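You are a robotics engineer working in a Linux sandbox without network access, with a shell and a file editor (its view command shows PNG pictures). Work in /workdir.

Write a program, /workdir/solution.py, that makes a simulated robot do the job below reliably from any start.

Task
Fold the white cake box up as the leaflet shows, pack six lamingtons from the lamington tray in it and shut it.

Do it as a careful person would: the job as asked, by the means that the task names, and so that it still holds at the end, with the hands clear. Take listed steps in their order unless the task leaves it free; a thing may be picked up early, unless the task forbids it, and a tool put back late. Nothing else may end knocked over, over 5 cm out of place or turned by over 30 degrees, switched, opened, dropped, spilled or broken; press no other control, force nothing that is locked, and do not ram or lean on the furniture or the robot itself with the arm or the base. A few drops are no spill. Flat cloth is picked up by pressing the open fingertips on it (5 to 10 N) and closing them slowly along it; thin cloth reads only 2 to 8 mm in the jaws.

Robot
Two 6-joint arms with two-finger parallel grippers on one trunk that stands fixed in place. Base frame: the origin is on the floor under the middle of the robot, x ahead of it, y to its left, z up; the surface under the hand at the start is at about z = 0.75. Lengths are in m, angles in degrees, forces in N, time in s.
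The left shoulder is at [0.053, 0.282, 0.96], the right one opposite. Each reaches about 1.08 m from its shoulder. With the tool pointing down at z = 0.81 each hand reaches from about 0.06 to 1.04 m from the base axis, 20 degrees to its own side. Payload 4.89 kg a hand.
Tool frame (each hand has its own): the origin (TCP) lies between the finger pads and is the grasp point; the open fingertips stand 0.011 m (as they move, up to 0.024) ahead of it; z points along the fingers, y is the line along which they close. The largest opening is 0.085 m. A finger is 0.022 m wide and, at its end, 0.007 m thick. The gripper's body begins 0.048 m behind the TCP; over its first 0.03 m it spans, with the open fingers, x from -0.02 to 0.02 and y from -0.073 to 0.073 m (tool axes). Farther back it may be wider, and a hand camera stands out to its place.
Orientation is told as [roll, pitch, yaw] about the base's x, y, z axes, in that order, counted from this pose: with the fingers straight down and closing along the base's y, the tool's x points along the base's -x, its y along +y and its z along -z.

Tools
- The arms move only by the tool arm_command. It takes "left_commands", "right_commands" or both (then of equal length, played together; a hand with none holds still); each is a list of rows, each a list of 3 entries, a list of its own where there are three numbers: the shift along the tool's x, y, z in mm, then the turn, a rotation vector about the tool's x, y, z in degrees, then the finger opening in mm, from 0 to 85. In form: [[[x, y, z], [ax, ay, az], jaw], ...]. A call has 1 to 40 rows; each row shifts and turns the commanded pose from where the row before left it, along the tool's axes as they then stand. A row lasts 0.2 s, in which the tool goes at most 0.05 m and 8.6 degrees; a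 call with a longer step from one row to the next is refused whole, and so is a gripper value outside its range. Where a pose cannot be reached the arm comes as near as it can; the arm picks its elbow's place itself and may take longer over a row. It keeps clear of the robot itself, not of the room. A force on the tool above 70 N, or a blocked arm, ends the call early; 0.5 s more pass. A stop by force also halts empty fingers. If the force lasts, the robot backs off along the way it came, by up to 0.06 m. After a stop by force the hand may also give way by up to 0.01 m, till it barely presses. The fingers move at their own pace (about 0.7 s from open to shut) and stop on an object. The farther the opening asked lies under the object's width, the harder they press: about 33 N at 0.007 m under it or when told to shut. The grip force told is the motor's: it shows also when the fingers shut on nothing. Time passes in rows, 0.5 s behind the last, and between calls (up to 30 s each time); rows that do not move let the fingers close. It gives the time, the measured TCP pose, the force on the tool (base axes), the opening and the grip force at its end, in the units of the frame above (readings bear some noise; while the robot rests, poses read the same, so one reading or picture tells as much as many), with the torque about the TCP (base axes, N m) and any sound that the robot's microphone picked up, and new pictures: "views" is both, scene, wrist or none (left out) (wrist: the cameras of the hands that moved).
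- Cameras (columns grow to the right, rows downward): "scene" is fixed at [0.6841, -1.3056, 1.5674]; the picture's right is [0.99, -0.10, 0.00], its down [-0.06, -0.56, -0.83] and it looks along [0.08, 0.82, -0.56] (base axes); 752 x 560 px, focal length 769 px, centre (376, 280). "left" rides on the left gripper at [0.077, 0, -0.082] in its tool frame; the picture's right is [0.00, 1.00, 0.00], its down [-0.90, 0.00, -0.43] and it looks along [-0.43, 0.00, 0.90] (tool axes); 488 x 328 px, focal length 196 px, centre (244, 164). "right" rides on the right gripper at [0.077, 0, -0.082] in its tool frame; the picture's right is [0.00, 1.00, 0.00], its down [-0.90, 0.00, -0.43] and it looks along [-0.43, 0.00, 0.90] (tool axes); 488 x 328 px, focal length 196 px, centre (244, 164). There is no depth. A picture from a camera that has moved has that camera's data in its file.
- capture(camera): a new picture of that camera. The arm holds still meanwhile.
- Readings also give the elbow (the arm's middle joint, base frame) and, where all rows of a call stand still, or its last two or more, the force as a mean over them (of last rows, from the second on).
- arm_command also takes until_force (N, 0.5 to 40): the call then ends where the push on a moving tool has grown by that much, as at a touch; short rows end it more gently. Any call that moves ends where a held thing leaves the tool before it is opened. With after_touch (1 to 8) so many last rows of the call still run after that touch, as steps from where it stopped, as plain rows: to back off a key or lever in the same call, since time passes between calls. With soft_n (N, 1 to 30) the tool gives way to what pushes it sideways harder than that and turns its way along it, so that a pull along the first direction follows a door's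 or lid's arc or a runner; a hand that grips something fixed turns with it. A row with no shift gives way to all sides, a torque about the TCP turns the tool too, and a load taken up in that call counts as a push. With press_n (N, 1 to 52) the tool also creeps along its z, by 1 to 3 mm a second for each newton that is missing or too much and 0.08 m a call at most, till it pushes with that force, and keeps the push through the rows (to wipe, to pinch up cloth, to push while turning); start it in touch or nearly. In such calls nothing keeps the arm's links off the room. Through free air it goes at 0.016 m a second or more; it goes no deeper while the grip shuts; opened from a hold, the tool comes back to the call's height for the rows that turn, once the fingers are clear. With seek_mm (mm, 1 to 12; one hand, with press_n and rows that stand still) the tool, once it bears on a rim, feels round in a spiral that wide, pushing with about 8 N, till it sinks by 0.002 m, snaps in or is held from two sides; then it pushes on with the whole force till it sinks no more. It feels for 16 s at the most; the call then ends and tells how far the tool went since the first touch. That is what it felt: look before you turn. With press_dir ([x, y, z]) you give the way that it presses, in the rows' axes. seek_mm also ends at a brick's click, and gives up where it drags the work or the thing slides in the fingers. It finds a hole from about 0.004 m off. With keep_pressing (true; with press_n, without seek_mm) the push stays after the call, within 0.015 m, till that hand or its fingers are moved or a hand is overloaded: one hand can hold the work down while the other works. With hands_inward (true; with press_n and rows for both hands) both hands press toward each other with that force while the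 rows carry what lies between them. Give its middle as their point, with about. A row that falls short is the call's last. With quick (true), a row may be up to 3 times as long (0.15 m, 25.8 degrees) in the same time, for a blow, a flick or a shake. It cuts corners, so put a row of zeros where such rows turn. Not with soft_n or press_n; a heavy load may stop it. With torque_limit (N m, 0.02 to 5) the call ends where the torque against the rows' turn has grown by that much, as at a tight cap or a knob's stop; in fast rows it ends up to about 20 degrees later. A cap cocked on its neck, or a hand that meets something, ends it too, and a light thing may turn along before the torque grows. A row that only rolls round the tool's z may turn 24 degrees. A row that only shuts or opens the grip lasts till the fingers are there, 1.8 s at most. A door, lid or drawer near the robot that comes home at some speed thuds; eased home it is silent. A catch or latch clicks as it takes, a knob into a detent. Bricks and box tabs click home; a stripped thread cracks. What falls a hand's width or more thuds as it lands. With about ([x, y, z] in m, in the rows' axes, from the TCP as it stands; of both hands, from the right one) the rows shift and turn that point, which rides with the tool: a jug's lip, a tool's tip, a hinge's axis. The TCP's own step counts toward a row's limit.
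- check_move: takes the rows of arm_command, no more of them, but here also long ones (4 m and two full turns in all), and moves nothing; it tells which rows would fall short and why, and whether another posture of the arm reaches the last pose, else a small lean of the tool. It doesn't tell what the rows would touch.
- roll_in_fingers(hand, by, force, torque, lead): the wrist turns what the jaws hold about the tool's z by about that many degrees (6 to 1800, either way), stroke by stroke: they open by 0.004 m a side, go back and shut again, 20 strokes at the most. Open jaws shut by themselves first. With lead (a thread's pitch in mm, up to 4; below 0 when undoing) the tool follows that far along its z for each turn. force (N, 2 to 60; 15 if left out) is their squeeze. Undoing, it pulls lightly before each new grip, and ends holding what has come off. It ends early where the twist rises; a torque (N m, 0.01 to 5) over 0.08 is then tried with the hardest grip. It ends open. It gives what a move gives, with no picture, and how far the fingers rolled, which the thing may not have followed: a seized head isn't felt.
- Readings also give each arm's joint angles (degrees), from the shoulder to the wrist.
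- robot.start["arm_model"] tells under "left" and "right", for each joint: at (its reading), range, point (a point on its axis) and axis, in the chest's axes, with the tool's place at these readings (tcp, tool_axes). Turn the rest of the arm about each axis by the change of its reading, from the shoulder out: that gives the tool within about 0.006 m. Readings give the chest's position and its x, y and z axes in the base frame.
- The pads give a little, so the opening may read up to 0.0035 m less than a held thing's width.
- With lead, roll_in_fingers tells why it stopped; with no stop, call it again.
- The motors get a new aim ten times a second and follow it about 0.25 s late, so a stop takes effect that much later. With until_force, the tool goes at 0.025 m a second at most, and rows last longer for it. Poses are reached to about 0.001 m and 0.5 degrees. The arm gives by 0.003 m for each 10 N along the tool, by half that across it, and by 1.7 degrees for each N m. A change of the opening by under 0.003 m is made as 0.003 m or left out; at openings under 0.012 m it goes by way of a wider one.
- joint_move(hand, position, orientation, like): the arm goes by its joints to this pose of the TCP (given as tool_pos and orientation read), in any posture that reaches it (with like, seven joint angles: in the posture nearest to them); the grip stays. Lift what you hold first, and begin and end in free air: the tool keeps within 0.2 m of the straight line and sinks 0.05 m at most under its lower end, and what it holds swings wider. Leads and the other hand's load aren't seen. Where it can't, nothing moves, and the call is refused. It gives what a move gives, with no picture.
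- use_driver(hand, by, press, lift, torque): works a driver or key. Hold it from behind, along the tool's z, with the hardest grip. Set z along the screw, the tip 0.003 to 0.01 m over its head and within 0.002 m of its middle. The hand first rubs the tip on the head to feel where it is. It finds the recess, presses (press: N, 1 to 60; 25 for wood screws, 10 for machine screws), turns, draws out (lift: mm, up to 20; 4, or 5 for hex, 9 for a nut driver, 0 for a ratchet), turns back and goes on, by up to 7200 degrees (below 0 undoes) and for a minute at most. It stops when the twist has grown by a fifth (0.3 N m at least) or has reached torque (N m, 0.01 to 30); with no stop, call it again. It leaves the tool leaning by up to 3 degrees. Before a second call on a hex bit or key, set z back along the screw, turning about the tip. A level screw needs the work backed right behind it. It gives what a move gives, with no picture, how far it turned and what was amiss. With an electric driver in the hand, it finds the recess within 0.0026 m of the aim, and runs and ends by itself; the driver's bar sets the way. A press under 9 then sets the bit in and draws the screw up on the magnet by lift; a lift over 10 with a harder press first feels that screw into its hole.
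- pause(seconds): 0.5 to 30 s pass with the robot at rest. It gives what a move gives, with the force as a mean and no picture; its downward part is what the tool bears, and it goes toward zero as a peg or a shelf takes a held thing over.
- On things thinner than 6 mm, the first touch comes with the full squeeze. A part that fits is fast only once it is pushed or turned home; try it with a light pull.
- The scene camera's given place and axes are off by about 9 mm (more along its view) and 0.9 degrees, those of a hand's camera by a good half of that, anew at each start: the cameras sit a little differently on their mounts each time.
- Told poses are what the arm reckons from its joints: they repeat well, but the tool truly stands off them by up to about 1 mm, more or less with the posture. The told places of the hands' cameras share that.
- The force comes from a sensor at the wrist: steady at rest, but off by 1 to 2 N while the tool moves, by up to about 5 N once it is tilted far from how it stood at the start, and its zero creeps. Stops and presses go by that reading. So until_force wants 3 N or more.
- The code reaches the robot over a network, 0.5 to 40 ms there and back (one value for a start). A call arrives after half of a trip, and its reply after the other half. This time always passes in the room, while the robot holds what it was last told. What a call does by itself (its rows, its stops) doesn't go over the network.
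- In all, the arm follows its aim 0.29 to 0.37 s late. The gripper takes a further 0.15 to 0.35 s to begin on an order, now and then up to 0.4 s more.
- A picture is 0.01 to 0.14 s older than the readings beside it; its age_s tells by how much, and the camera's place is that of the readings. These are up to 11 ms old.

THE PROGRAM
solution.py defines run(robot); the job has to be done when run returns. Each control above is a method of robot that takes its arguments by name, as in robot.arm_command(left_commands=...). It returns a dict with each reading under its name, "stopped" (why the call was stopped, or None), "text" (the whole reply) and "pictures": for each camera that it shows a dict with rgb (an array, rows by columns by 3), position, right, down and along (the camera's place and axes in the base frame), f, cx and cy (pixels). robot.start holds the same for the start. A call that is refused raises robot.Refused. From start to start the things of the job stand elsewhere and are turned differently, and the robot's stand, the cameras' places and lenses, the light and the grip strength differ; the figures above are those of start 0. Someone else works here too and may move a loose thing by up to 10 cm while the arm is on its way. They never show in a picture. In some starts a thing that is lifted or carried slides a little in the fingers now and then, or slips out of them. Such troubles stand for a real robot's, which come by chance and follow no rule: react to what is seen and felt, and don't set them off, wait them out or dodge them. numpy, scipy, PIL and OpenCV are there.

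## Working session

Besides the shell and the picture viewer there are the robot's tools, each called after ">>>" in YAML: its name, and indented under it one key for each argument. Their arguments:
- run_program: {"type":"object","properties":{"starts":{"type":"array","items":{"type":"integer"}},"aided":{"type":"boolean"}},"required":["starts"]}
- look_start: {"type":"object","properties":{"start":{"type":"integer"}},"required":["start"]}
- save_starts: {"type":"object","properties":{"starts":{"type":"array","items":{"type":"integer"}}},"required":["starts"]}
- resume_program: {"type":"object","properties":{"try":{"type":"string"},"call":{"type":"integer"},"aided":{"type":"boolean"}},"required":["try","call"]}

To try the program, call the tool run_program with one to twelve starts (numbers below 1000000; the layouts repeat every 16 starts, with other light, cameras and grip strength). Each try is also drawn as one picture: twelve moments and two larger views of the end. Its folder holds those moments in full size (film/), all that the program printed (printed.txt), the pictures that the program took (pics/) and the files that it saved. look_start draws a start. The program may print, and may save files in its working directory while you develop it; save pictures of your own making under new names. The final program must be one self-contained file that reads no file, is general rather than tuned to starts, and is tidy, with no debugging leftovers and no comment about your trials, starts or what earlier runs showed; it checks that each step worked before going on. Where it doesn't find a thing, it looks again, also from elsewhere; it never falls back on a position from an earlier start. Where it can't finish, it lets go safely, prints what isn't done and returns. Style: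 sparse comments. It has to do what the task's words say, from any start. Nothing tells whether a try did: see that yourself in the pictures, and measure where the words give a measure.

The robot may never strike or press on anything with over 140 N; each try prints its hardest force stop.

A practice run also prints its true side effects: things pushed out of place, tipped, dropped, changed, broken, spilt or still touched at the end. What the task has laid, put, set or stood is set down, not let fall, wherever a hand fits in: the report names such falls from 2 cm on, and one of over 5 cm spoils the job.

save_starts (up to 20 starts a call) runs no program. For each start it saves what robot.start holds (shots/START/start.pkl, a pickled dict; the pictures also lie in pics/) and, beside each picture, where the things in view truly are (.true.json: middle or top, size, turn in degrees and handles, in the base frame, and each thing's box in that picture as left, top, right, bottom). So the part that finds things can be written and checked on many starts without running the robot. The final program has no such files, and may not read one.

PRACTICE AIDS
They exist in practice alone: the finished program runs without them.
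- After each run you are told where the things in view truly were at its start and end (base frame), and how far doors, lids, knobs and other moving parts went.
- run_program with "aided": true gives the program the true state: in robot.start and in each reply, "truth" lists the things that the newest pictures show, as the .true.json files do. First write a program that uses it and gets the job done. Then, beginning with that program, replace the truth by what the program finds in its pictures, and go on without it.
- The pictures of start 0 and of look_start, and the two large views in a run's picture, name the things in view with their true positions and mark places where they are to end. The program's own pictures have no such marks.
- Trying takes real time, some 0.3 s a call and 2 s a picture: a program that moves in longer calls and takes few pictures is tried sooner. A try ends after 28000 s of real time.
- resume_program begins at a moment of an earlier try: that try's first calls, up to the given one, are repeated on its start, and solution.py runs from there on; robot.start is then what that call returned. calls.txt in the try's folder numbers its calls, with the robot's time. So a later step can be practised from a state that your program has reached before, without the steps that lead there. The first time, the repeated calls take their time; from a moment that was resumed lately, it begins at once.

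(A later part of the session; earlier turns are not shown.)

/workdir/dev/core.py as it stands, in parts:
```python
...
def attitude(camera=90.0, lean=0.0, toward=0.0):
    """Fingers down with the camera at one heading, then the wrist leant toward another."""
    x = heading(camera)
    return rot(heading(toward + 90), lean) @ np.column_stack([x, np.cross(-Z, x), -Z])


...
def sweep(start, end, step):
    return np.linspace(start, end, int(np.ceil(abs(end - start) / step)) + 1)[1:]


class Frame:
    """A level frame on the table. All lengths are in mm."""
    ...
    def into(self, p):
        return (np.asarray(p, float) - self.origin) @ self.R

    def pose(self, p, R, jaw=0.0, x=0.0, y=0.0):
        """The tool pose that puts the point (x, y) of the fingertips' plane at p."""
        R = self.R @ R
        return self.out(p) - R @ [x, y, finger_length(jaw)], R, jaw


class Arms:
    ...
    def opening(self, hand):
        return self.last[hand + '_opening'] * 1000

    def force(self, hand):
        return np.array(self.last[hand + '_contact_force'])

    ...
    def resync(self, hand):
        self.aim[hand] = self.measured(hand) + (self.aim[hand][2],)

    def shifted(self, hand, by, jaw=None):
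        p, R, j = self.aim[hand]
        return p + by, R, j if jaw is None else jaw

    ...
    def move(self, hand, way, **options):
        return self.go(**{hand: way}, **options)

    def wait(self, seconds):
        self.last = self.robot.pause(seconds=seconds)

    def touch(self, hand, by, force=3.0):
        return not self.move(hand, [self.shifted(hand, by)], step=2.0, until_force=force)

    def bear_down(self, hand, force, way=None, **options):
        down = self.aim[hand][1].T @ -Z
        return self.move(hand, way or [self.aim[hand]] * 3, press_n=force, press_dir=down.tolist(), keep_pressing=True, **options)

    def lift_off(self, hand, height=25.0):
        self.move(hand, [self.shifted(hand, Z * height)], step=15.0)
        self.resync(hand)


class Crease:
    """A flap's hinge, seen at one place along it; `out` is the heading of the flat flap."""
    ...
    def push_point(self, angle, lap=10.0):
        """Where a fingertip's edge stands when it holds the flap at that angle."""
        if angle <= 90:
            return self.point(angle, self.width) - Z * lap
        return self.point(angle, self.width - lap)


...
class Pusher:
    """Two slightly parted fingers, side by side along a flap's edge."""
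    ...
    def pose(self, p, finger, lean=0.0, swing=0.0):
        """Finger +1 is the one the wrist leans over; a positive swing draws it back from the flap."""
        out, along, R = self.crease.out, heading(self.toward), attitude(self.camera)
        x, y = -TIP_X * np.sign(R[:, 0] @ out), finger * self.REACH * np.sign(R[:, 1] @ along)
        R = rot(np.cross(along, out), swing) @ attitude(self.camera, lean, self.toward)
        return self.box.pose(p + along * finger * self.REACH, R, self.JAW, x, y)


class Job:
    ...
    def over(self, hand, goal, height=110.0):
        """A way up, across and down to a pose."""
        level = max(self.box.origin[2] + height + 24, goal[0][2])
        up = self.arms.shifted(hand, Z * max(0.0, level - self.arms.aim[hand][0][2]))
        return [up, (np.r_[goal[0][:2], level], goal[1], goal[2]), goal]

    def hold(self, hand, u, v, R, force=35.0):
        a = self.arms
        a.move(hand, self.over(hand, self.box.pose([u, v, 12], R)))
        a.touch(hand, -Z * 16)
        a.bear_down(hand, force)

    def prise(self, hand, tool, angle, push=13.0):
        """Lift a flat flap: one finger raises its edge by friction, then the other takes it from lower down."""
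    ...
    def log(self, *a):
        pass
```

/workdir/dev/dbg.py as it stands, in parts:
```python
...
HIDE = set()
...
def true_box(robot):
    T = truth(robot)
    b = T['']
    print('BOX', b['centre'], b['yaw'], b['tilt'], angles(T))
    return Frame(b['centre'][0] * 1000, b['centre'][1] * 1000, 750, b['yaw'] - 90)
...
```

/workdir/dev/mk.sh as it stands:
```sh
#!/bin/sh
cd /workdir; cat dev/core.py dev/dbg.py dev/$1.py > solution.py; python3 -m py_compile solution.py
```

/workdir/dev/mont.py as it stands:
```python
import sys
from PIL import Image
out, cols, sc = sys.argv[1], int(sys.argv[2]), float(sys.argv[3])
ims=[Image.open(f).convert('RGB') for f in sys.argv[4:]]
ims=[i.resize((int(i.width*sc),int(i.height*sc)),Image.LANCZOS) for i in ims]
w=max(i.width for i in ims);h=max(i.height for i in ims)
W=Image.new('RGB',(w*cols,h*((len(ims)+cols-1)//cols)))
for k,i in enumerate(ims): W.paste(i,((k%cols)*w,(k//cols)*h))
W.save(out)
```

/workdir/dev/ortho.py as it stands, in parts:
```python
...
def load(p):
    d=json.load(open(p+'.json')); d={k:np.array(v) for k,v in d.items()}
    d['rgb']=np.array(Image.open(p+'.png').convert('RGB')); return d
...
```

View /workdir/runs/029_start11/film.png

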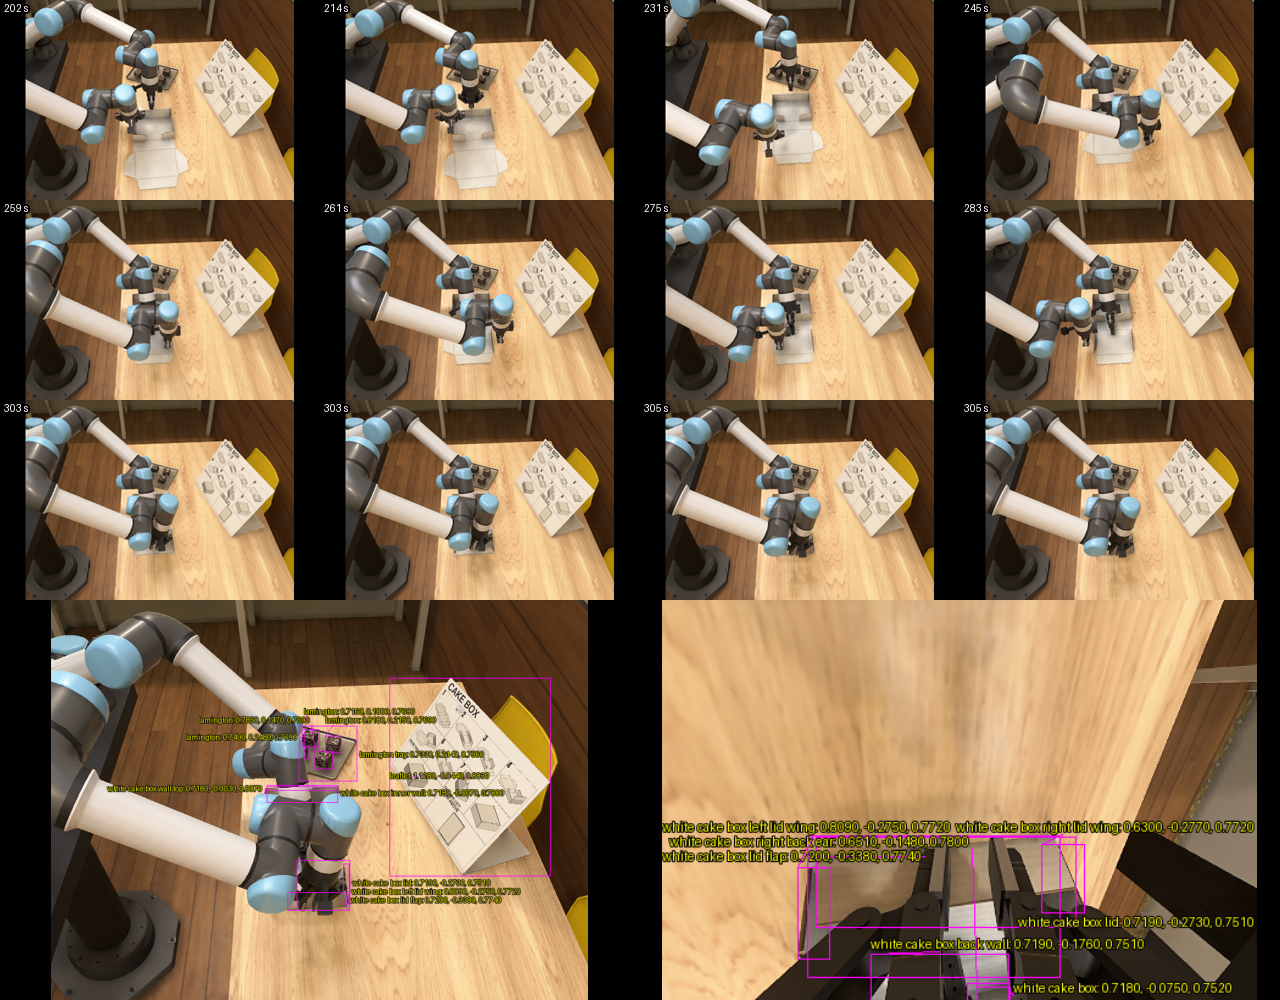

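```bash
cd /workdir
tail -2 runs/029_start11/calls.txt
python3 - <<'E'
import json,glob
for s in (0,3,7,11,13):
    f=glob.glob(f'/workdir/shots/{s}/pics/*scene.true.json')[0]
    T=json.load(open(f))
    T=T if isinstance(T,list) else T.get('things',T)
    for t in T:
        if t['name'].startswith('lamington') or 'inside' in t['name']: print(s,t)
E
cat > dev/x5.py <<'E'
def things(robot, name, cams=('scene', 'left', 'right')):
    out = {}
    for c in cams:
        for t in robot.capture(camera=c).get('truth', []):
            if t['name'] == name: out[tuple(t['centre'])] = t
    return list(out.values())
def run(robot):
    HIDE.update(['lfe','rfe','fw','iw','wt'])
    a = Arms(robot)
    a.move('left', [a.shifted('left', Z * 45)])
    a.resync('left')
    j = Job(a, true_box(robot))
    j.hold('left', -15, 0, attitude(90, 28, 10), 25)
    tool = Pusher(j.box, Crease(-74, 0, 180, 194.5), 180, 270)
    lean = j.prise('right', tool, 90, 7)
    j.log('held', 'right', True)
    a.wait(3)
    back = [tool.crease.push_point(t) for t in sweep(90, 36, 8)]
    a.move('right', [tool.pose(p, 1, lean, -4) for p in back + [back[-1] + tool.crease.out * 20 + Z * 25]])
    j.log('rest', 'right', True)
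    a.lift_off('left', 100)
    j.box = true_box(robot)
    L = things(robot, 'lamington')
    for t in L: print(t['centre'], t['yaw'])
    t = min(L, key=lambda t: t['centre'][1])
    cake = Frame(t['centre'][0] * 1000, t['centre'][1] * 1000, t['centre'][2] * 1000 - 15, (t['yaw'] + 45) % 90 - 45)
    a.move('left', j.over('left', (cake.out([0, 0, 33]), cake.R @ attitude(180), 60), 130))
    for jaw in (50, 44, 41, 50, 40, 50, 39, 50, 38):
        a.move('left', [a.shifted('left', 0, jaw)] * 3)
        print(jaw, a.opening('left'), a.last['left_gripper_force'], a.force('left'))
        if a.last['left_gripper_force'] > 3: break
    robot.capture(camera='left')
E
dev/mk.sh x5
```

```text
362 305.4 s capture
363 305.4 s capture
0 {'name': 'lamington', 'centre': [0.76, 0.191, 0.769], 'size': [0.04, 0.04, 0.03], 'yaw': 137.0, 'tilt': 0, 'foot_top_z': [0.754, 0.784], 'box': [339, 184, 364, 206]}
0 {'name': 'white cake box inside', 'top': [0.772, -0.332, 0.753], 'size': [0.166, 0.111], 'yaw': 144.0}
0 {'name': 'lamington', 'centre': [0.727, 0.024, 0.769], 'size': [0.04, 0.04, 0.03], 'yaw': 148.0, 'tilt': 0, 'foot_top_z': [0.754, 0.784], 'box': [327, 223, 354, 247]}
0 {'name': 'lamington', 'centre': [0.773, 0.084, 0.769], 'size': [0.04, 0.04, 0.03], 'yaw': 140.0, 'tilt': 0, 'foot_top_z': [0.754, 0.784], 'box': [348, 207, 374, 231]}
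0 {'name': 'lamington', 'centre': [0.714, 0.131, 0.769], 'size': [0.04, 0.04, 0.03], 'yaw': 146.0, 'tilt': 0, 'foot_top_z': [0.754, 0.784], 'box': [319, 199, 344, 221]}
0 {'name': 'lamington', 'centre': [0.667, 0.071, 0.769], 'size': [0.04, 0.04, 0.03], 'yaw': 139.0, 'tilt': 0, 'foot_top_z': [0.754, 0.784], 'box': [297, 214, 324, 238]}
0 {'name': 'lamington', 'centre': [0.82, 0.144, 0.769], 'size': [0.04, 0.04, 0.03], 'yaw': 145.0, 'tilt': 0, 'foot_top_z': [0.754, 0.784], 'box': [368, 192, 393, 215]}
3 {'name': 'lamington', 'centre': [0.782, 0.159, 0.769], 'size': [0.04, 0.04, 0.03], 'yaw': 67.0, 'tilt': 0, 'foot_top_z': [0.754, 0.784], 'box': [332, 204, 356, 228]}
3 {'name': 'white cake box inside', 'top': [0.739, -0.152, 0.753], 'size': [0.166, 0.111], 'yaw': -160.0}
3 {'name': 'lamington', 'centre': [0.711, 0.187, 0.769], 'size': [0.04, 0.04, 0.03], 'yaw': 75.0, 'tilt': 0, 'foot_top_z': [0.754, 0.784], 'box': [298, 199, 321, 221]}
3 {'name': 'lamington', 'centre': [0.853, 0.132, 0.769], 'size': [0.04, 0.04, 0.03], 'yaw': 72.0, 'tilt': 0, 'foot_top_z': [0.754, 0.784], 'box': [368, 210, 391, 234]}
3 {'name': 'lamington', 'centre': [0.809, 0.23, 0.769], 'size': [0.04, 0.04, 0.03], 'yaw': 73.0, 'tilt': 0, 'foot_top_z': [0.754, 0.784], 'box': [344, 185, 366, 207]}
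3 {'name': 'lamington', 'centre': [0.88, 0.203, 0.769], 'size': [0.04, 0.04, 0.03], 'yaw': 64.0, 'tilt': 0, 'foot_top_z': [0.754, 0.784], 'box': [377, 190, 401, 214]}
3 {'name': 'lamington', 'centre': [0.738, 0.257, 0.769], 'size': [0.04, 0.04, 0.03], 'yaw': 66.0, 'tilt': 0, 'foot_top_z': [0.754, 0.784], 'box': [310, 179, 333, 202]}
3 {'name': 'lamington tray', 'centre': [0.796, 0.195, 0.756], 'size': [0.19, 0.27, 0.012], 'yaw': 69.0, 'tilt': 0, 'foot_top_z': [0.75, 0.762], 'box': [275, 177, 420, 250]}
7 {'name': 'lamington', 'centre': [0.735, 0.191, 0.769], 'size': [0.04, 0.04, 0.03], 'yaw': -85.0, 'tilt': 0, 'foot_top_z': [0.754, 0.784], 'box': [215, 236, 239, 254]}
7 {'name': 'white cake box inside', 'top': [0.809, -0.174, 0.753], 'size': [0.166, 0.111], 'yaw': 174.0}
7 {'name': 'lamington', 'centre': [0.811, 0.194, 0.769], 'size': [0.04, 0.04, 0.03], 'yaw': -90.0, 'tilt': 0, 'foot_top_z': [0.754, 0.784], 'box': [260, 219, 277, 240]}
7 {'name': 'lamington', 'centre': [0.887, 0.197, 0.769], 'size': [0.04, 0.04, 0.03], 'yaw': -82.0, 'tilt': 0, 'foot_top_z': [0.754, 0.784], 'box': [283, 209, 310, 233]}
7 {'name': 'lamington', 'centre': [0.738, 0.115, 0.769], 'size': [0.04, 0.04, 0.03], 'yaw': -93.0, 'tilt': 0, 'foot_top_z': [0.754, 0.784], 'box': [234, 252, 261, 275]}
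7 {'name': 'lamington', 'centre': [0.89, 0.121, 0.769], 'size': [0.04, 0.04, 0.03], 'yaw': -91.0, 'tilt': 0, 'foot_top_z': [0.754, 0.784], 'box': [303, 224, 330, 250]}
7 {'name': 'lamington', 'centre': [0.814, 0.118, 0.769], 'size': [0.04, 0.04, 0.03], 'yaw': -84.0, 'tilt': 0, 'foot_top_z': [0.754, 0.784], 'box': [272, 235, 297, 262]}
11 {'name': 'lamington', 'centre': [0.648, 0.213, 0.769], 'size': [0.04, 0.04, 0.03], 'yaw': -121.0, 'tilt': 0, 'foot_top_z': [0.754, 0.784], 'box': [304, 193, 329, 218]}
11 {'name': 'white cake box inside', 'top': [0.712, -0.154, 0.753], 'size': [0.166, 0.111], 'yaw': -173.0}
11 {'name': 'lamington', 'centre': [0.681, 0.281, 0.769], 'size': [0.04, 0.04, 0.03], 'yaw': -113.0, 'tilt': 0, 'foot_top_z': [0.754, 0.784], 'box': [319, 174, 343, 197]}
11 {'name': 'lamington', 'centre': [0.818, 0.215, 0.769], 'size': [0.04, 0.04, 0.03], 'yaw': -110.0, 'tilt': 0, 'foot_top_z': [0.754, 0.784], 'box': [384, 190, 406, 213]}
11 {'name': 'lamington', 'centre': [0.749, 0.248, 0.769], 'size': [0.04, 0.04, 0.03], 'yaw': -118.0, 'tilt': 0, 'foot_top_z': [0.754, 0.784], 'box': [351, 181, 375, 205]}
11 {'name': 'lamington', 'centre': [0.785, 0.147, 0.769], 'size': [0.04, 0.04, 0.03], 'yaw': -119.0, 'tilt': 0, 'foot_top_z': [0.754, 0.784], 'box': [369, 211, 394, 236]}
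11 {'name': 'lamington', 'centre': [0.716, 0.18, 0.769], 'size': [0.04, 0.04, 0.03], 'yaw': -112.0, 'tilt': 0, 'foot_top_z': [0.754, 0.784], 'box': [336, 202, 361, 227]}
13 {'name': 'lamington', 'centre': [0.832, 0.226, 0.769], 'size': [0.04, 0.04, 0.03], 'yaw': 67.0, 'tilt': 0, 'foot_top_z': [0.754, 0.784], 'box': [278, 405, 313, 442]}
13 {'name': 'white cake box inside', 'top': [0.708, -0.165, 0.753], 'size': [0.166, 0.111], 'yaw': -173.0}
13 {'name': 'lamington', 'centre': [0.687, 0.274, 0.769], 'size': [0.04, 0.04, 0.03], 'yaw': 69.0, 'tilt': 0, 'foot_top_z': [0.754, 0.784], 'box': [370, 435, 405, 473]}
13 {'name': 'lamington', 'centre': [0.76, 0.25, 0.769], 'size': [0.04, 0.04, 0.03], 'yaw': 76.0, 'tilt': 0, 'foot_top_z': [0.754, 0.784], 'box': [324, 421, 357, 456]}
13 {'name': 'lamington', 'centre': [0.663, 0.202, 0.769], 'size': [0.04, 0.04, 0.03], 'yaw': 78.0, 'tilt': 0, 'foot_top_z': [0.754, 0.784], 'box': [389, 400, 416, 434]}
13 {'name': 'lamington', 'centre': [0.808, 0.154, 0.769], 'size': [0.04, 0.04, 0.03], 'yaw': 75.0, 'tilt': 0, 'foot_top_z': [0.754, 0.784], 'box': [300, 373, 333, 406]}
13 {'name': 'lamington', 'centre': [0.735, 0.178, 0.769], 'size': [0.04, 0.04, 0.03], 'yaw': 70.0, 'tilt': 0, 'foot_top_z': [0.754, 0.784], 'box': [343, 385, 376, 420]}
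13 {'name': 'lamington tray', 'centre': [0.748, 0.214, 0.756], 'size': [0.19, 0.27, 0.012], 'yaw': 72.0, 'tilt': 0, 'foot_top_z': [0.75, 0.762], 'box': [247, 360, 450, 501]}
```

>>> resume_program:
  try: "029_start11"
  call: 363
  aided: true

```text
start 11: the program ran to its end; ended at 358 s after 39 calls; force stops 0; side effects: lamington5 is still touched; picture: runs/030_start11/film.png
truly, at the start (base frame, m): white cake box middle [0.712, -0.152, 0.751], turned -173.0 degrees; lamington middle [0.648, 0.213, 0.769], turned -121.0 degrees; white cake box inside top [0.712, -0.154, 0.753], turned -173.0 degrees; lamington middle [0.681, 0.281, 0.769], turned -113.0 degrees; lamington middle [0.818, 0.215, 0.769], turned -110.0 degrees; lamington middle [0.749, 0.248, 0.769], turned -118.0 degrees; lamington middle [0.785, 0.147, 0.769], turned -119.0 degrees; lamington middle [0.716, 0.18, 0.769], turned -112.0 degrees; white cake box right side middle [0.588, -0.167, 0.751], turned to 0.0 degrees (shut 90.0, open 0.0); white cake box right back ear middle [0.6, -0.266, 0.751], turned to 0.0 degrees (shut 90.0, open 0.0); white cake box right front ear middle [0.577, -0.067, 0.751], turned to -0.0 degrees (shut 90.0, open 0.0); white cake box back wall middle [0.723, -0.253, 0.751], turned to -0.0 degrees (shut 90.0, open 0.0); white cake box front wall middle [0.7, -0.051, 0.751], turned to -0.0 degrees (shut 90.0, open 0.0); white cake box right lid wing middle [0.623, -0.365, 0.751], turned to 0.0 degrees (shut 90.0, open 0.0); white cake box wall top middle [0.697, -0.021, 0.751], turned to -0.0 degrees (shut 90.0, open 0.0); white cake box inner wall middle [0.693, 0.01, 0.751], turned to -0.0 degrees (shut 90.0, open 0.0)
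truly, at the end (base frame, m): white cake box middle [0.718, -0.073, 0.751], turned -179.0 degrees; lamington middle [0.648, 0.213, 0.769], turned -121.0 degrees; lamington middle [0.681, 0.281, 0.769], turned -113.0 degrees; lamington middle [0.818, 0.215, 0.769], turned -110.0 degrees; lamington middle [0.749, 0.248, 0.769], turned -118.0 degrees; lamington middle [0.785, 0.148, 0.769], turned -119.0 degrees; lamington middle [0.716, 0.18, 0.769], turned -112.0 degrees; white cake box lid flap middle [0.72, -0.283, 0.885], turned to 100.1 degrees (shut 90.0, open 0.0); lamington tray middle [0.733, 0.214, 0.756], turned -116.0 degrees; white cake box lid middle [0.72, -0.246, 0.827], turned to 0.3 degrees (shut 90.0, open 0.0); white cake box left lid wing middle [0.809, -0.235, 0.845], turned to 96.9 degrees (shut 90.0, open 0.0); white cake box front wall middle [0.717, 0.001, 0.779], turned to 89.5 degrees (shut 90.0, open 0.0); white cake box wall top middle [0.717, -0.002, 0.806], turned to 94.2 degrees (shut 90.0, open 0.0); white cake box inner wall middle [0.717, -0.006, 0.779], turned to 85.0 degrees (shut 90.0, open 0.0); white cake box left back ear middle [0.786, -0.145, 0.779], turned to 85.8 degrees (shut 90.0, open 0.0); white cake box right side middle [0.621, -0.074, 0.779], turned to 89.8 degrees (shut 90.0, open 0.0)
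truly, parts that move: white cake box right side turns from 90 (shut) to 0 (open) degrees: 0 at the start, 0 to 89.8 on the way, 89.8 at the end; white cake box right back ear turns from 90 (shut) to 0 (open) degrees: 0 at the start, 0 to 89.2 on the way, 86.3 at the end; white cake box right front ear turns from 90 (shut) to 0 (open) degrees: -0 at the start, -0 to 89.6 on the way, 89.6 at the end; white cake box back wall turns from 90 (shut) to 0 (open) degrees: -0 at the start, -0 to 83.6 on the way, 37.3 at the end; white cake box front wall turns from 90 (shut) to 0 (open) degrees: -0 at the start, -0 to 89.6 on the way, 89.5 at the end; white cake box right lid wing turns from 90 (shut) to 0 (open) degrees: 0 at the start, 0 to 165.9 on the way, 97.2 at the end; white cake box wall top turns from 90 (shut) to 0 (open) degrees: -0 at the start, -0 to 94.2 on the way, 94.2 at the end; white cake box inner wall turns from 90 (shut) to 0 (open) degrees: -0 at the start, -0 to 96.5 on the way, 85 at the end
MISS left [ -1.4  -0.5 -20.3] [-0.6 -0.6  0.7]
BOX [0.718, -0.074, 0.752] -180.0 0 lbe=84.5 llw=96.9 ls=88.9 lf=100.1 rbe=85.9 rlw=97.2 rs=88.9
316s load r [-280.5    1.     0. ] F[-2.4  0.1  1.8] j20.0
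317s load r [-280.3    1.1    0.5] F[-6.1  0.3  0.8] j19.6
333s folded r [-86.1  -0.4 189.3] F[-1.3 -0.7  0.4] j20.0
333s held r [-86.1  -0.4 189.3] F[-1.3 -0.7  0.4] j20.0 bw=83.1 lbe=89.2 llw=96.9 ls=89.8 l=10.0 lf=100.1 rbe=89.2 rlw=97.2 rs=89.8
339s rest r [-263.8   -1.2  133.7] F[-0.6  0.1  0.4] j20.0 bw=37.3 lbe=85.8 llw=96.9 ls=89.8 lf=100.1 rbe=86.3 rs=89.8
MISS left [ -0.3   2.9 -13.5] [-0.7 -0.1  0.8]
BOX [0.718, -0.073, 0.751] -179.0 0 bw=37.3 lbe=85.8 ls=89.8 lf=100.1 rbe=86.3 rs=89.8
[0.648, 0.213, 0.769] -121.0
[0.818, 0.215, 0.769] -110.0
[0.749, 0.248, 0.769] -118.0
[0.785, 0.147, 0.769] -119.0
[0.716, 0.18, 0.769] -112.0
50 50.4 0.1 [0.6 0.1 0.3]
44 44.5 0.1 [0.5 0.3 0.1]
41 41.2 0.0 [0.4 0.3 0.2]
50 50.4 0.1 [0.3 0.3 0.1]
40 40.4 0.2 [0.6 0.5 0.1]
50 50.4 0.0 [0.4 0.2 0.1]
39 39.6 1.5 [0.4 0.3 0.1]
50 50.4 0.0 [0.4 0.3 0. ]
38 38.0 0.8 [0.4 0.4 0.6]
```

```bash
cd /workdir && tail -24 runs/030_start11/calls.txt | tr '\n' ';'; ls runs/030_start11/pics | tail -5
cat > dev/x6.py <<'E'
def run(robot):
    a = Arms(robot)
    for jaw in (38, 37, 36, 35, 34, 33, 32):
        a.move('left', [a.shifted('left', 0, 48)] * 2)
        a.move('left', [a.shifted('left', 0, jaw)] * 3)
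        o = [(a.opening('left'), a.last['left_gripper_force'])]
        for k in range(2):
            a.wait(.5)
            o.append((a.opening('left'), a.last['left_gripper_force']))
        print(jaw, np.round(o, 1).tolist(), a.force('left'))
        if o[-1][1] > 5: break
    a.move('left', [a.shifted('left', Z * 30)], carrying=True)
    print(a.last['text'])
    for t in robot.capture(camera='left')['truth']:
        if t['name'] == 'lamington': print(t)
    robot.capture(camera='scene')
E
dev/mk.sh x6
```

```text
379 332.8 s capture;380 336.4 s pause;381 338.6 s arm_command;382 338.6 s capture;383 338.6 s capture;384 338.7 s capture;385 340.7 s arm_command;386 340.7 s capture;387 340.8 s capture;388 340.8 s capture;389 340.8 s capture;390 340.8 s capture;391 340.9 s capture;392 343.5 s arm_command;393 345.4 s arm_command;394 347.0 s arm_command;395 348.2 s arm_command;396 349.9 s arm_command;397 351.3 s arm_command;398 353.0 s arm_command;399 354.4 s arm_command;400 356.1 s arm_command;401 357.7 s arm_command;402 357.7 s capture;442_left.png
443_right.json
443_right.png
454_left.json
454_left.png
```

>>> resume_program:
  try: "030_start11"
  call: 402
  aided: true

```text
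start 11: the program ran to its end; ended at 396 s after 32 calls; force stops 0; side effects: lamington5 is still touched; picture: runs/031_start11/film.png
truly, at the start (base frame, m): white cake box middle [0.712, -0.152, 0.751], turned -173.0 degrees; lamington middle [0.648, 0.213, 0.769], turned -121.0 degrees; white cake box inside top [0.712, -0.154, 0.753], turned -173.0 degrees; lamington middle [0.681, 0.281, 0.769], turned -113.0 degrees; lamington middle [0.818, 0.215, 0.769], turned -110.0 degrees; lamington middle [0.749, 0.248, 0.769], turned -118.0 degrees; lamington middle [0.785, 0.147, 0.769], turned -119.0 degrees; lamington middle [0.716, 0.18, 0.769], turned -112.0 degrees; white cake box right side middle [0.588, -0.167, 0.751], turned to 0.0 degrees (shut 90.0, open 0.0); white cake box right back ear middle [0.6, -0.266, 0.751], turned to 0.0 degrees (shut 90.0, open 0.0); white cake box right front ear middle [0.577, -0.067, 0.751], turned to -0.0 degrees (shut 90.0, open 0.0); white cake box back wall middle [0.723, -0.253, 0.751], turned to -0.0 degrees (shut 90.0, open 0.0); white cake box front wall middle [0.7, -0.051, 0.751], turned to -0.0 degrees (shut 90.0, open 0.0); white cake box right lid wing middle [0.623, -0.365, 0.751], turned to 0.0 degrees (shut 90.0, open 0.0); white cake box wall top middle [0.697, -0.021, 0.751], turned to -0.0 degrees (shut 90.0, open 0.0); white cake box inner wall middle [0.693, 0.01, 0.751], turned to -0.0 degrees (shut 90.0, open 0.0)
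truly, at the end (base frame, m): white cake box middle [0.718, -0.073, 0.751], turned -179.0 degrees; lamington middle [0.648, 0.213, 0.769], turned -121.0 degrees; lamington middle [0.681, 0.281, 0.769], turned -113.0 degrees; lamington middle [0.818, 0.215, 0.769], turned -110.0 degrees; lamington middle [0.749, 0.248, 0.769], turned -118.0 degrees; lamington middle [0.785, 0.148, 0.799], turned -119.0 degrees; lamington middle [0.716, 0.18, 0.769], turned -112.0 degrees; white cake box lid flap middle [0.72, -0.283, 0.885], turned to 100.1 degrees (shut 90.0, open 0.0); lamington tray middle [0.733, 0.214, 0.756], turned -116.0 degrees; white cake box lid middle [0.72, -0.246, 0.827], turned to 0.3 degrees (shut 90.0, open 0.0); white cake box left lid wing middle [0.809, -0.235, 0.845], turned to 96.9 degrees (shut 90.0, open 0.0); white cake box wall top middle [0.717, -0.002, 0.806], turned to 94.2 degrees (shut 90.0, open 0.0); white cake box front wall middle [0.717, 0.001, 0.779], turned to 89.5 degrees (shut 90.0, open 0.0); white cake box inner wall middle [0.717, -0.006, 0.779], turned to 85.0 degrees (shut 90.0, open 0.0); white cake box back wall middle [0.719, -0.169, 0.768], turned to 37.3 degrees (shut 90.0, open 0.0); white cake box left side middle [0.815, -0.072, 0.779], turned to 89.8 degrees (shut 90.0, open 0.0)
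truly, parts that move: white cake box right side turns from 90 (shut) to 0 (open) degrees: 0 at the start, 0 to 0 on the way, 0 at the end; white cake box right back ear turns from 90 (shut) to 0 (open) degrees: 0 at the start, 0 to 89.2 on the way, 86.3 at the end; white cake box right front ear turns from 90 (shut) to 0 (open) degrees: -0 at the start, -0 to -0 on the way, -0 at the end; white cake box back wall turns from 90 (shut) to 0 (open) degrees: -0 at the start, -0 to 83.6 on the way, 37.3 at the end; white cake box front wall turns from 90 (shut) to 0 (open) degrees: -0 at the start, -0 to 89.5 on the way, 89.5 at the end; white cake box right lid wing turns from 90 (shut) to 0 (open) degrees: 0 at the start, 0 to 97.2 on the way, 97.2 at the end; white cake box wall top turns from 90 (shut) to 0 (open) degrees: -0 at the start, -0 to 94.2 on the way, 94.2 at the end; white cake box inner wall turns from 90 (shut) to 0 (open) degrees: -0 at the start, -0 to 95.5 on the way, 85 at the end
38 [[38.4, 0.7], [38.4, 1.5], [38.4, 1.4]] [0.5 0.1 0.7]
STOP stopped in row 3 (left hand): the held thing left the tool; the commanded pose is now the measured one
37 [[38.0, 1.3], [38.0, 1.3], [38.0, 0.9]] [ 0.3  0.  -0.3]
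36 [[36.8, 1.4], [36.8, 2.1], [36.8, 2.0]] [ 0.5 -0.3  0.6]
35 [[35.6, 2.6], [35.6, 2.9], [35.6, 2.7]] [0.3 0.1 0.6]
34 [[35.6, 3.5], [35.6, 3.6], [35.6, 2.7]] [0.  0.4 0.3]
33 [[34.8, 3.9], [34.8, 3.8], [34.8, 3.5]] [-0.1  0.3  1.7]
32 [[34.1, 5.6], [34.1, 5.4], [34.1, 5.2]] [0.8 0.3 1.4]
time_s: 395.8
left_tool_pos: [0.7841, 0.1472, 0.8166]
left_orientation: [-0.1, -0.3, -29.1]
left_contact_force: [0.4, 0.1, -1.0]
left_torque: [-0.01, 0.05, 0.0]
left_opening: 0.0335
left_gripper_force: 5.1
left_joint angles: [10.6, 48.0, 0.0, 70.4, 118.6, 89.8, -18.5]
left_elbow: [0.369, 0.3549, 1.244]
right_tool_pos: [0.7251, -0.3367, 0.9068]
right_orientation: [12.7, 0.0, 94.0]
right_contact_force: [-0.3, -0.5, 0.7]
right_torque: [0.07, -0.09, -0.04]
right_opening: 0.02
right_gripper_force: 0.1
right_joint angles: [-3.8, 35.6, 0.0, 75.4, 98.4, 91.7, -97.6]
right_elbow: [0.307, -0.429, 1.306]
left joints allow a turn about the tool's z of: [150.0, -190.0]
chest position: [0.0001, -0.0, 0.96]
chest axes: [[1.0, 0.0, 0.0], [0.0, 1.0, 0.0], [0.0, 0.0, 1.0]]
{'name': 'lamington', 'centre': [0.818, 0.215, 0.769], 'size': [0.04, 0.04, 0.03], 'yaw': -110.0, 'tilt': 0, 'foot_top_z': [0.754, 0.784]}
{'name': 'lamington', 'centre': [0.749, 0.248, 0.769], 'size': [0.04, 0.04, 0.03], 'yaw': -118.0, 'tilt': 0, 'foot_top_z': [0.754, 0.784]}
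{'name': 'lamington', 'centre': [0.785, 0.148, 0.799], 'size': [0.04, 0.04, 0.03], 'yaw': -119.0, 'tilt': 0, 'foot_top_z': [0.784, 0.814]}
{'name': 'lamington', 'centre': [0.716, 0.18, 0.769], 'size': [0.04, 0.04, 0.03], 'yaw': -112.0, 'tilt': 0, 'foot_top_z': [0.754, 0.784]}
```

```bash
cd /workdir && ls runs/031_start11/pics | tail -4; python3 dev/mont.py /tmp/m.png 1 2 $(ls runs/031_start11/pics/*left.png | tail -1); python3 - <<'E'
from PIL import Image
import glob
f=sorted(glob.glob('/workdir/runs/031_start11/pics/*scene.png'))[-1]
Image.open(f).resize((1128,840)).save('/tmp/s.png')
E
```

```text
490_left.json
490_left.png
491_scene.json
491_scene.png
```

View /tmp/m.png

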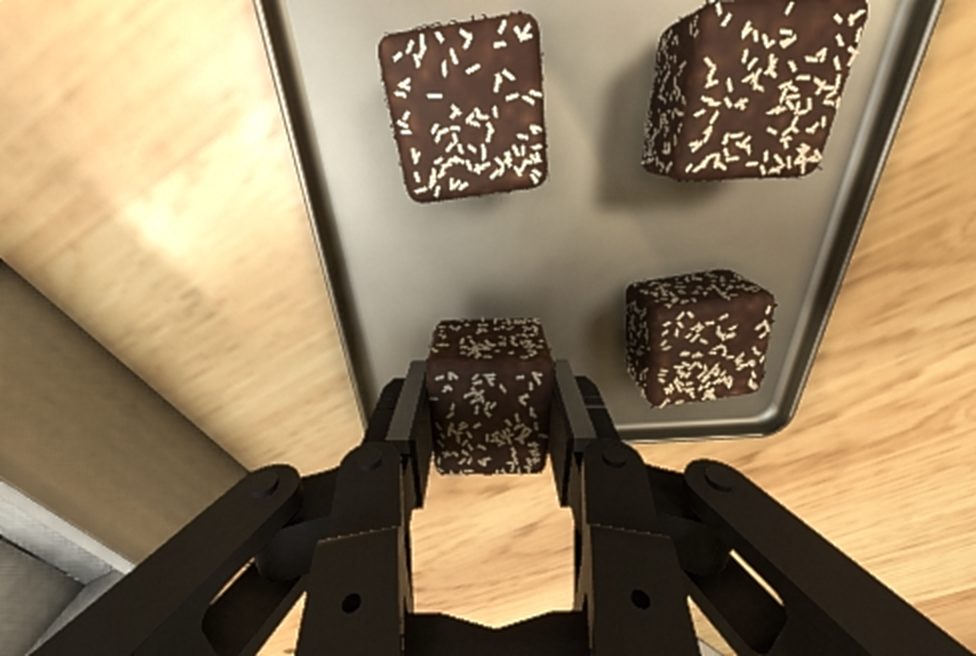

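View /tmp/s.png

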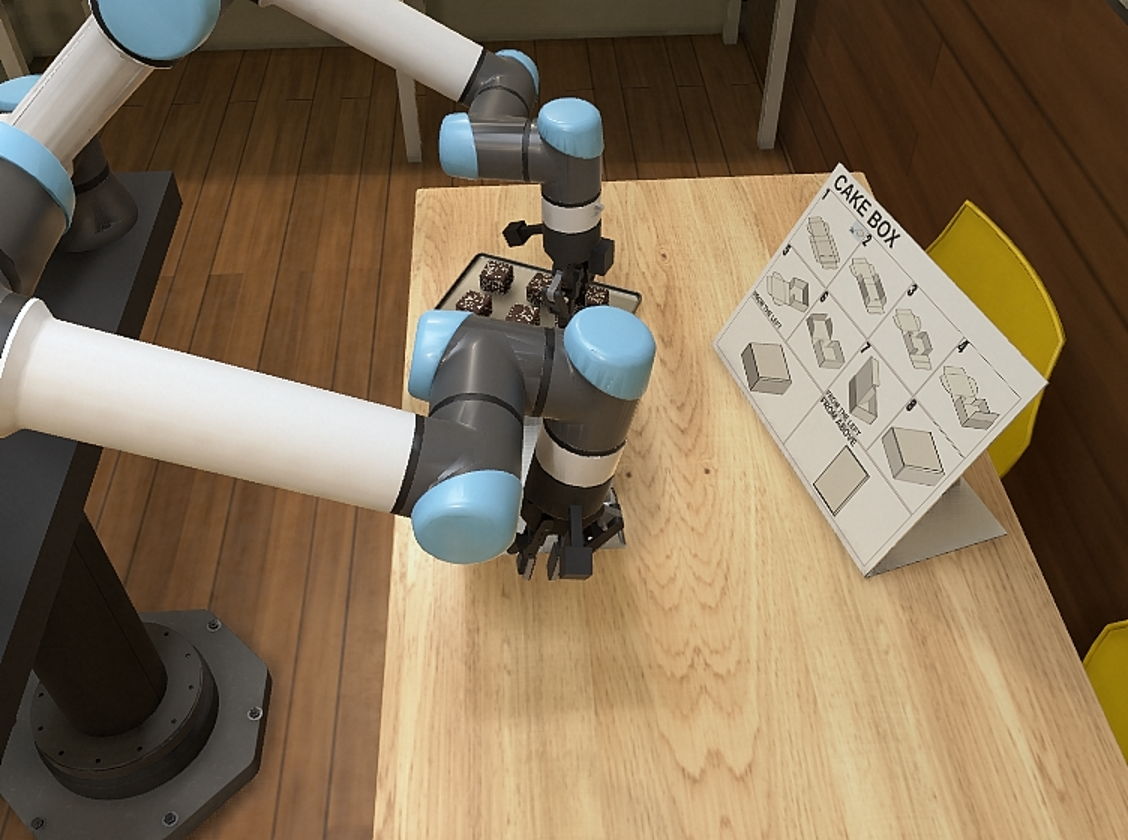

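```bash
cd /workdir
cat > dev/x6.py <<'E'
def things(robot, name, cams=('scene', 'left', 'right')):
    out = {}
    for c in cams:
        for t in robot.capture(camera=c).get('truth', []):
            if t['name'] == name: out[tuple(t['centre'])] = t
    return list(out.values())
def run(robot):
    HIDE.update(['lfe','rfe','fw'])
    a = Arms(robot)
    a.move('left', [a.shifted('left', 0, 56)] * 2)
    a.move('left', [a.shifted('left', Z * 90)])
    j = Job(a, true_box(robot))
    a.move('right', [j.box.pose([-300, 100, 180], attitude(180))])
    L = [(648, 213, -121), (681, 281, -113), (818, 215, -110), (749, 248, -118), (785, 147, -119), (716, 180, -112)]
    L.sort(key=lambda t: t[1])
    slots = [(u, v) for u in (-26, 22) for v in (-56, 0, 56)]
    for (x, y, yaw), (u, v) in zip(L, slots):
        cake = Frame(x, y, 754, (yaw - 90 + 45) % 90 + 45)
        a.move('left', j.over('left', cake.pose([0, 0, 14], attitude(0), 58), 90))
        a.move('left', [a.shifted('left', 0, 34)] * 3)
        print('grip', a.opening('left'), a.last['left_gripper_force'])
        way = j.over('left', j.box.pose([u, v, 17], attitude(0), 34), 82)
        ok = a.move('left', way[:2], carrying=True, step=30.0) and a.move('left', way[2:], carrying=True, step=15.0)
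        print(ok, a.force('left'), a.last['left_gripper_force'])
        a.move('left', [a.shifted('left', 0, 46)] * 2)
        a.move('left', [a.shifted('left', Z * 60)], step=20.0)
    a.move('left', [j.box.pose([60, 0, 150], attitude(0, -20, 0))])
    for t in things(robot, 'lamington'): print(j.box.into(np.array(t['centre']) * 1000), t['yaw'])
    true_box(robot)
E
dev/mk.sh x6
```

```text
(no output)
```

>>> resume_program:
  try: "030_start11"
  call: 402
  aided: true

```text
start 11: the program ran to its end; ended at 440 s after 50 calls; force stops 0; side effects: none; picture: runs/032_start11/film.png
truly, at the start (base frame, m): white cake box middle [0.712, -0.152, 0.751], turned -173.0 degrees; lamington middle [0.648, 0.213, 0.769], turned -121.0 degrees; white cake box inside top [0.712, -0.154, 0.753], turned -173.0 degrees; lamington middle [0.681, 0.281, 0.769], turned -113.0 degrees; lamington middle [0.818, 0.215, 0.769], turned -110.0 degrees; lamington middle [0.749, 0.248, 0.769], turned -118.0 degrees; lamington middle [0.785, 0.147, 0.769], turned -119.0 degrees; lamington middle [0.716, 0.18, 0.769], turned -112.0 degrees; white cake box right side middle [0.588, -0.167, 0.751], turned to 0.0 degrees (shut 90.0, open 0.0); white cake box right back ear middle [0.6, -0.266, 0.751], turned to 0.0 degrees (shut 90.0, open 0.0); white cake box right front ear middle [0.577, -0.067, 0.751], turned to -0.0 degrees (shut 90.0, open 0.0); white cake box back wall middle [0.723, -0.253, 0.751], turned to -0.0 degrees (shut 90.0, open 0.0); white cake box front wall middle [0.7, -0.051, 0.751], turned to -0.0 degrees (shut 90.0, open 0.0); white cake box right lid wing middle [0.623, -0.365, 0.751], turned to 0.0 degrees (shut 90.0, open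 0.0); white cake box wall top middle [0.697, -0.021, 0.751], turned to -0.0 degrees (shut 90.0, open 0.0); white cake box inner wall middle [0.693, 0.01, 0.751], turned to -0.0 degrees (shut 90.0, open 0.0)
truly, at the end (base frame, m): white cake box middle [0.718, -0.073, 0.751], turned -179.0 degrees; lamington middle [0.776, -0.097, 0.768], turned -88.0 degrees; white cake box inside top [0.718, -0.075, 0.753], turned -179.0 degrees; lamington middle [0.72, -0.1, 0.768], turned -89.0 degrees; lamington middle [0.663, -0.1, 0.768], turned -89.0 degrees; lamington middle [0.775, -0.05, 0.768], turned -89.0 degrees; lamington middle [0.662, -0.052, 0.768], turned -89.0 degrees; lamington middle [0.724, 0.19, 0.769], turned -117.0 degrees; white cake box wall top middle [0.717, -0.002, 0.806], turned to 94.2 degrees (shut 90.0, open 0.0); white cake box inner wall middle [0.717, -0.006, 0.779], turned to 85.1 degrees (shut 90.0, open 0.0); white cake box front wall middle [0.717, 0.001, 0.779], turned to 89.5 degrees (shut 90.0, open 0.0); white cake box lid flap middle [0.72, -0.283, 0.885], turned to 100.1 degrees (shut 90.0, open 0.0); white cake box right lid wing middle [0.63, -0.237, 0.845], turned to 97.2 degrees (shut 90.0, open 0.0); white cake box right side middle [0.621, -0.074, 0.779], turned to 89.8 degrees (shut 90.0, open 0.0); white cake box left side middle [0.815, -0.072, 0.779], turned to 89.8 degrees (shut 90.0, open 0.0); white cake box right back ear middle [0.652, -0.146, 0.779], turned to 86.3 degrees (shut 90.0, open 0.0)
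truly, parts that move: white cake box right side turns from 90 (shut) to 0 (open) degrees: 0 at the start, 0 to 89.8 on the way, 89.8 at the end; white cake box right back ear turns from 90 (shut) to 0 (open) degrees: 0 at the start, 0 to 86.3 on the way, 86.3 at the end; white cake box right front ear turns from 90 (shut) to 0 (open) degrees: -0 at the start, -0 to -0 on the way, -0 at the end; white cake box back wall turns from 90 (shut) to 0 (open) degrees: -0 at the start, -0 to 37.3 on the way, 37.3 at the end; white cake box front wall turns from 90 (shut) to 0 (open) degrees: -0 at the start, -0 to 89.5 on the way, 89.5 at the end; white cake box right lid wing turns from 90 (shut) to 0 (open) degrees: 0 at the start, 0 to 97.2 on the way, 97.2 at the end; white cake box wall top turns from 90 (shut) to 0 (open) degrees: -0 at the start, -0 to 94.2 on the way, 94.2 at the end; white cake box inner wall turns from 90 (shut) to 0 (open) degrees: -0 at the start, -0 to 85.1 on the way, 85.1 at the end
BOX [0.718, -0.073, 0.751] -179.0 0 bw=37.3 iw=85.0 lbe=85.8 llw=96.9 lf=100.1 rs=89.8 wt=94.2
grip 35.6 3.9
True [-0.1  0.4  0.1] 3.1
grip 35.6 3.8
True [-0.5  0.1  2. ] 3.2
STOP stopped in row 3 (left hand): the held thing left the tool; the commanded pose is now the measured one
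grip 34.1 3.0
True [0.3 0.2 0. ] 3.4
grip 35.2 3.6
True [0.  0.8 4.3] 3.7
grip 34.1 0.0
True [0.  0.1 0. ] 0.1
grip 35.6 3.5
True [-0.2  0.8 -0.2] 3.4
[-25.  -57.6  18. ] -88.0
[-27.   -1.5  18. ] -89.0
[-26.   55.5  18. ] -89.0
[ 22.  -57.4  18. ] -89.0
[22.  55.6 18. ] -89.0
[262.9 -10.6  19. ] -117.0
BOX [0.718, -0.073, 0.751] -179.0 0 iw=85.1 ls=89.8 lf=100.1 rbe=86.3 rlw=97.2 rs=89.8 wt=94.2
```

```bash
cd /workdir && cat > dev/x7.py <<'E'
def run(robot):
    HIDE.update(['lfe','rfe','fw','lbe','ls'])
    a = Arms(robot)
    j = Job(a, true_box(robot))
    if robot.start['time_s'] < 445:
        cake = Frame(724, 190, 754, 63)
        a.move('left', j.over('left', cake.pose([0, 0, 14], attitude(0), 58), 90))
        a.move('left', [a.shifted('left', 0, 34)] * 3)
        way = j.over('left', j.box.pose([22, 0, 17], attitude(0), 34), 82)
        ok = a.move('left', way[:2], carrying=True, step=30.0) and a.move('left', way[2:], carrying=True, step=15.0)
        a.move('left', [a.shifted('left', 0, 46)] * 2)
        a.move('left', [a.shifted('left', Z * 60)], step=20.0)
    a.move('left', j.over('left', j.box.pose([77, 0, 66], attitude(0, 20, 0)), 80))
    a.touch('left', -Z * 14)
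    a.bear_down('left', 15)
    j.log('held', 'left', True)
    chain, lid = Crease(-74, 0, 180, 194.5), Crease(-74, 0, 180, 139.5)
    lid.at = chain.at + 55 * (Z * np.sin(np.radians(88)) - X * np.cos(np.radians(88)))
    tool = Pusher(j.box, chain, 180, 270)
    P = lambda p: tool.pose(p, 0)
    a.move('right', j.over('right', P(chain.push_point(28, 14) - X * 8), 170))
    a.move('right', [P(chain.push_point(t, 14)) for t in sweep(28, 88, 6)])
    j.log('chain', 'right', True)
    for t0, t1 in ((88, 105), (105, 125), (125, 145)):
        a.move('right', [P(lid.push_point(t, 16)) for t in sweep(t0, t1, 6)])
        j.log(f'lid {t1}', None, True)
    a.move('left', [a.shifted('left', j.box.R @ [20, 0, 40])])
    a.resync('left')
    a.move('left', [a.shifted('left', j.box.R @ [90, 0, 40])])
    for t in (150, 156, 160, 164, 170, 175, 180):
        a.move('right', [P(lid.push_point(t, 16))], step=6.0)
        j.log(f'lid {t}', 'right', True)
    a.move('right', [a.shifted('right', -Z * 3)])
    j.log('pressed', 'right', True)
    a.move('right', [a.shifted('right', Z * 60)], step=8.0)
    j.log('free', 'right', True)
    a.wait(5)
    true_box(robot)
E
dev/mk.sh x7
```

```text
(no output)
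```

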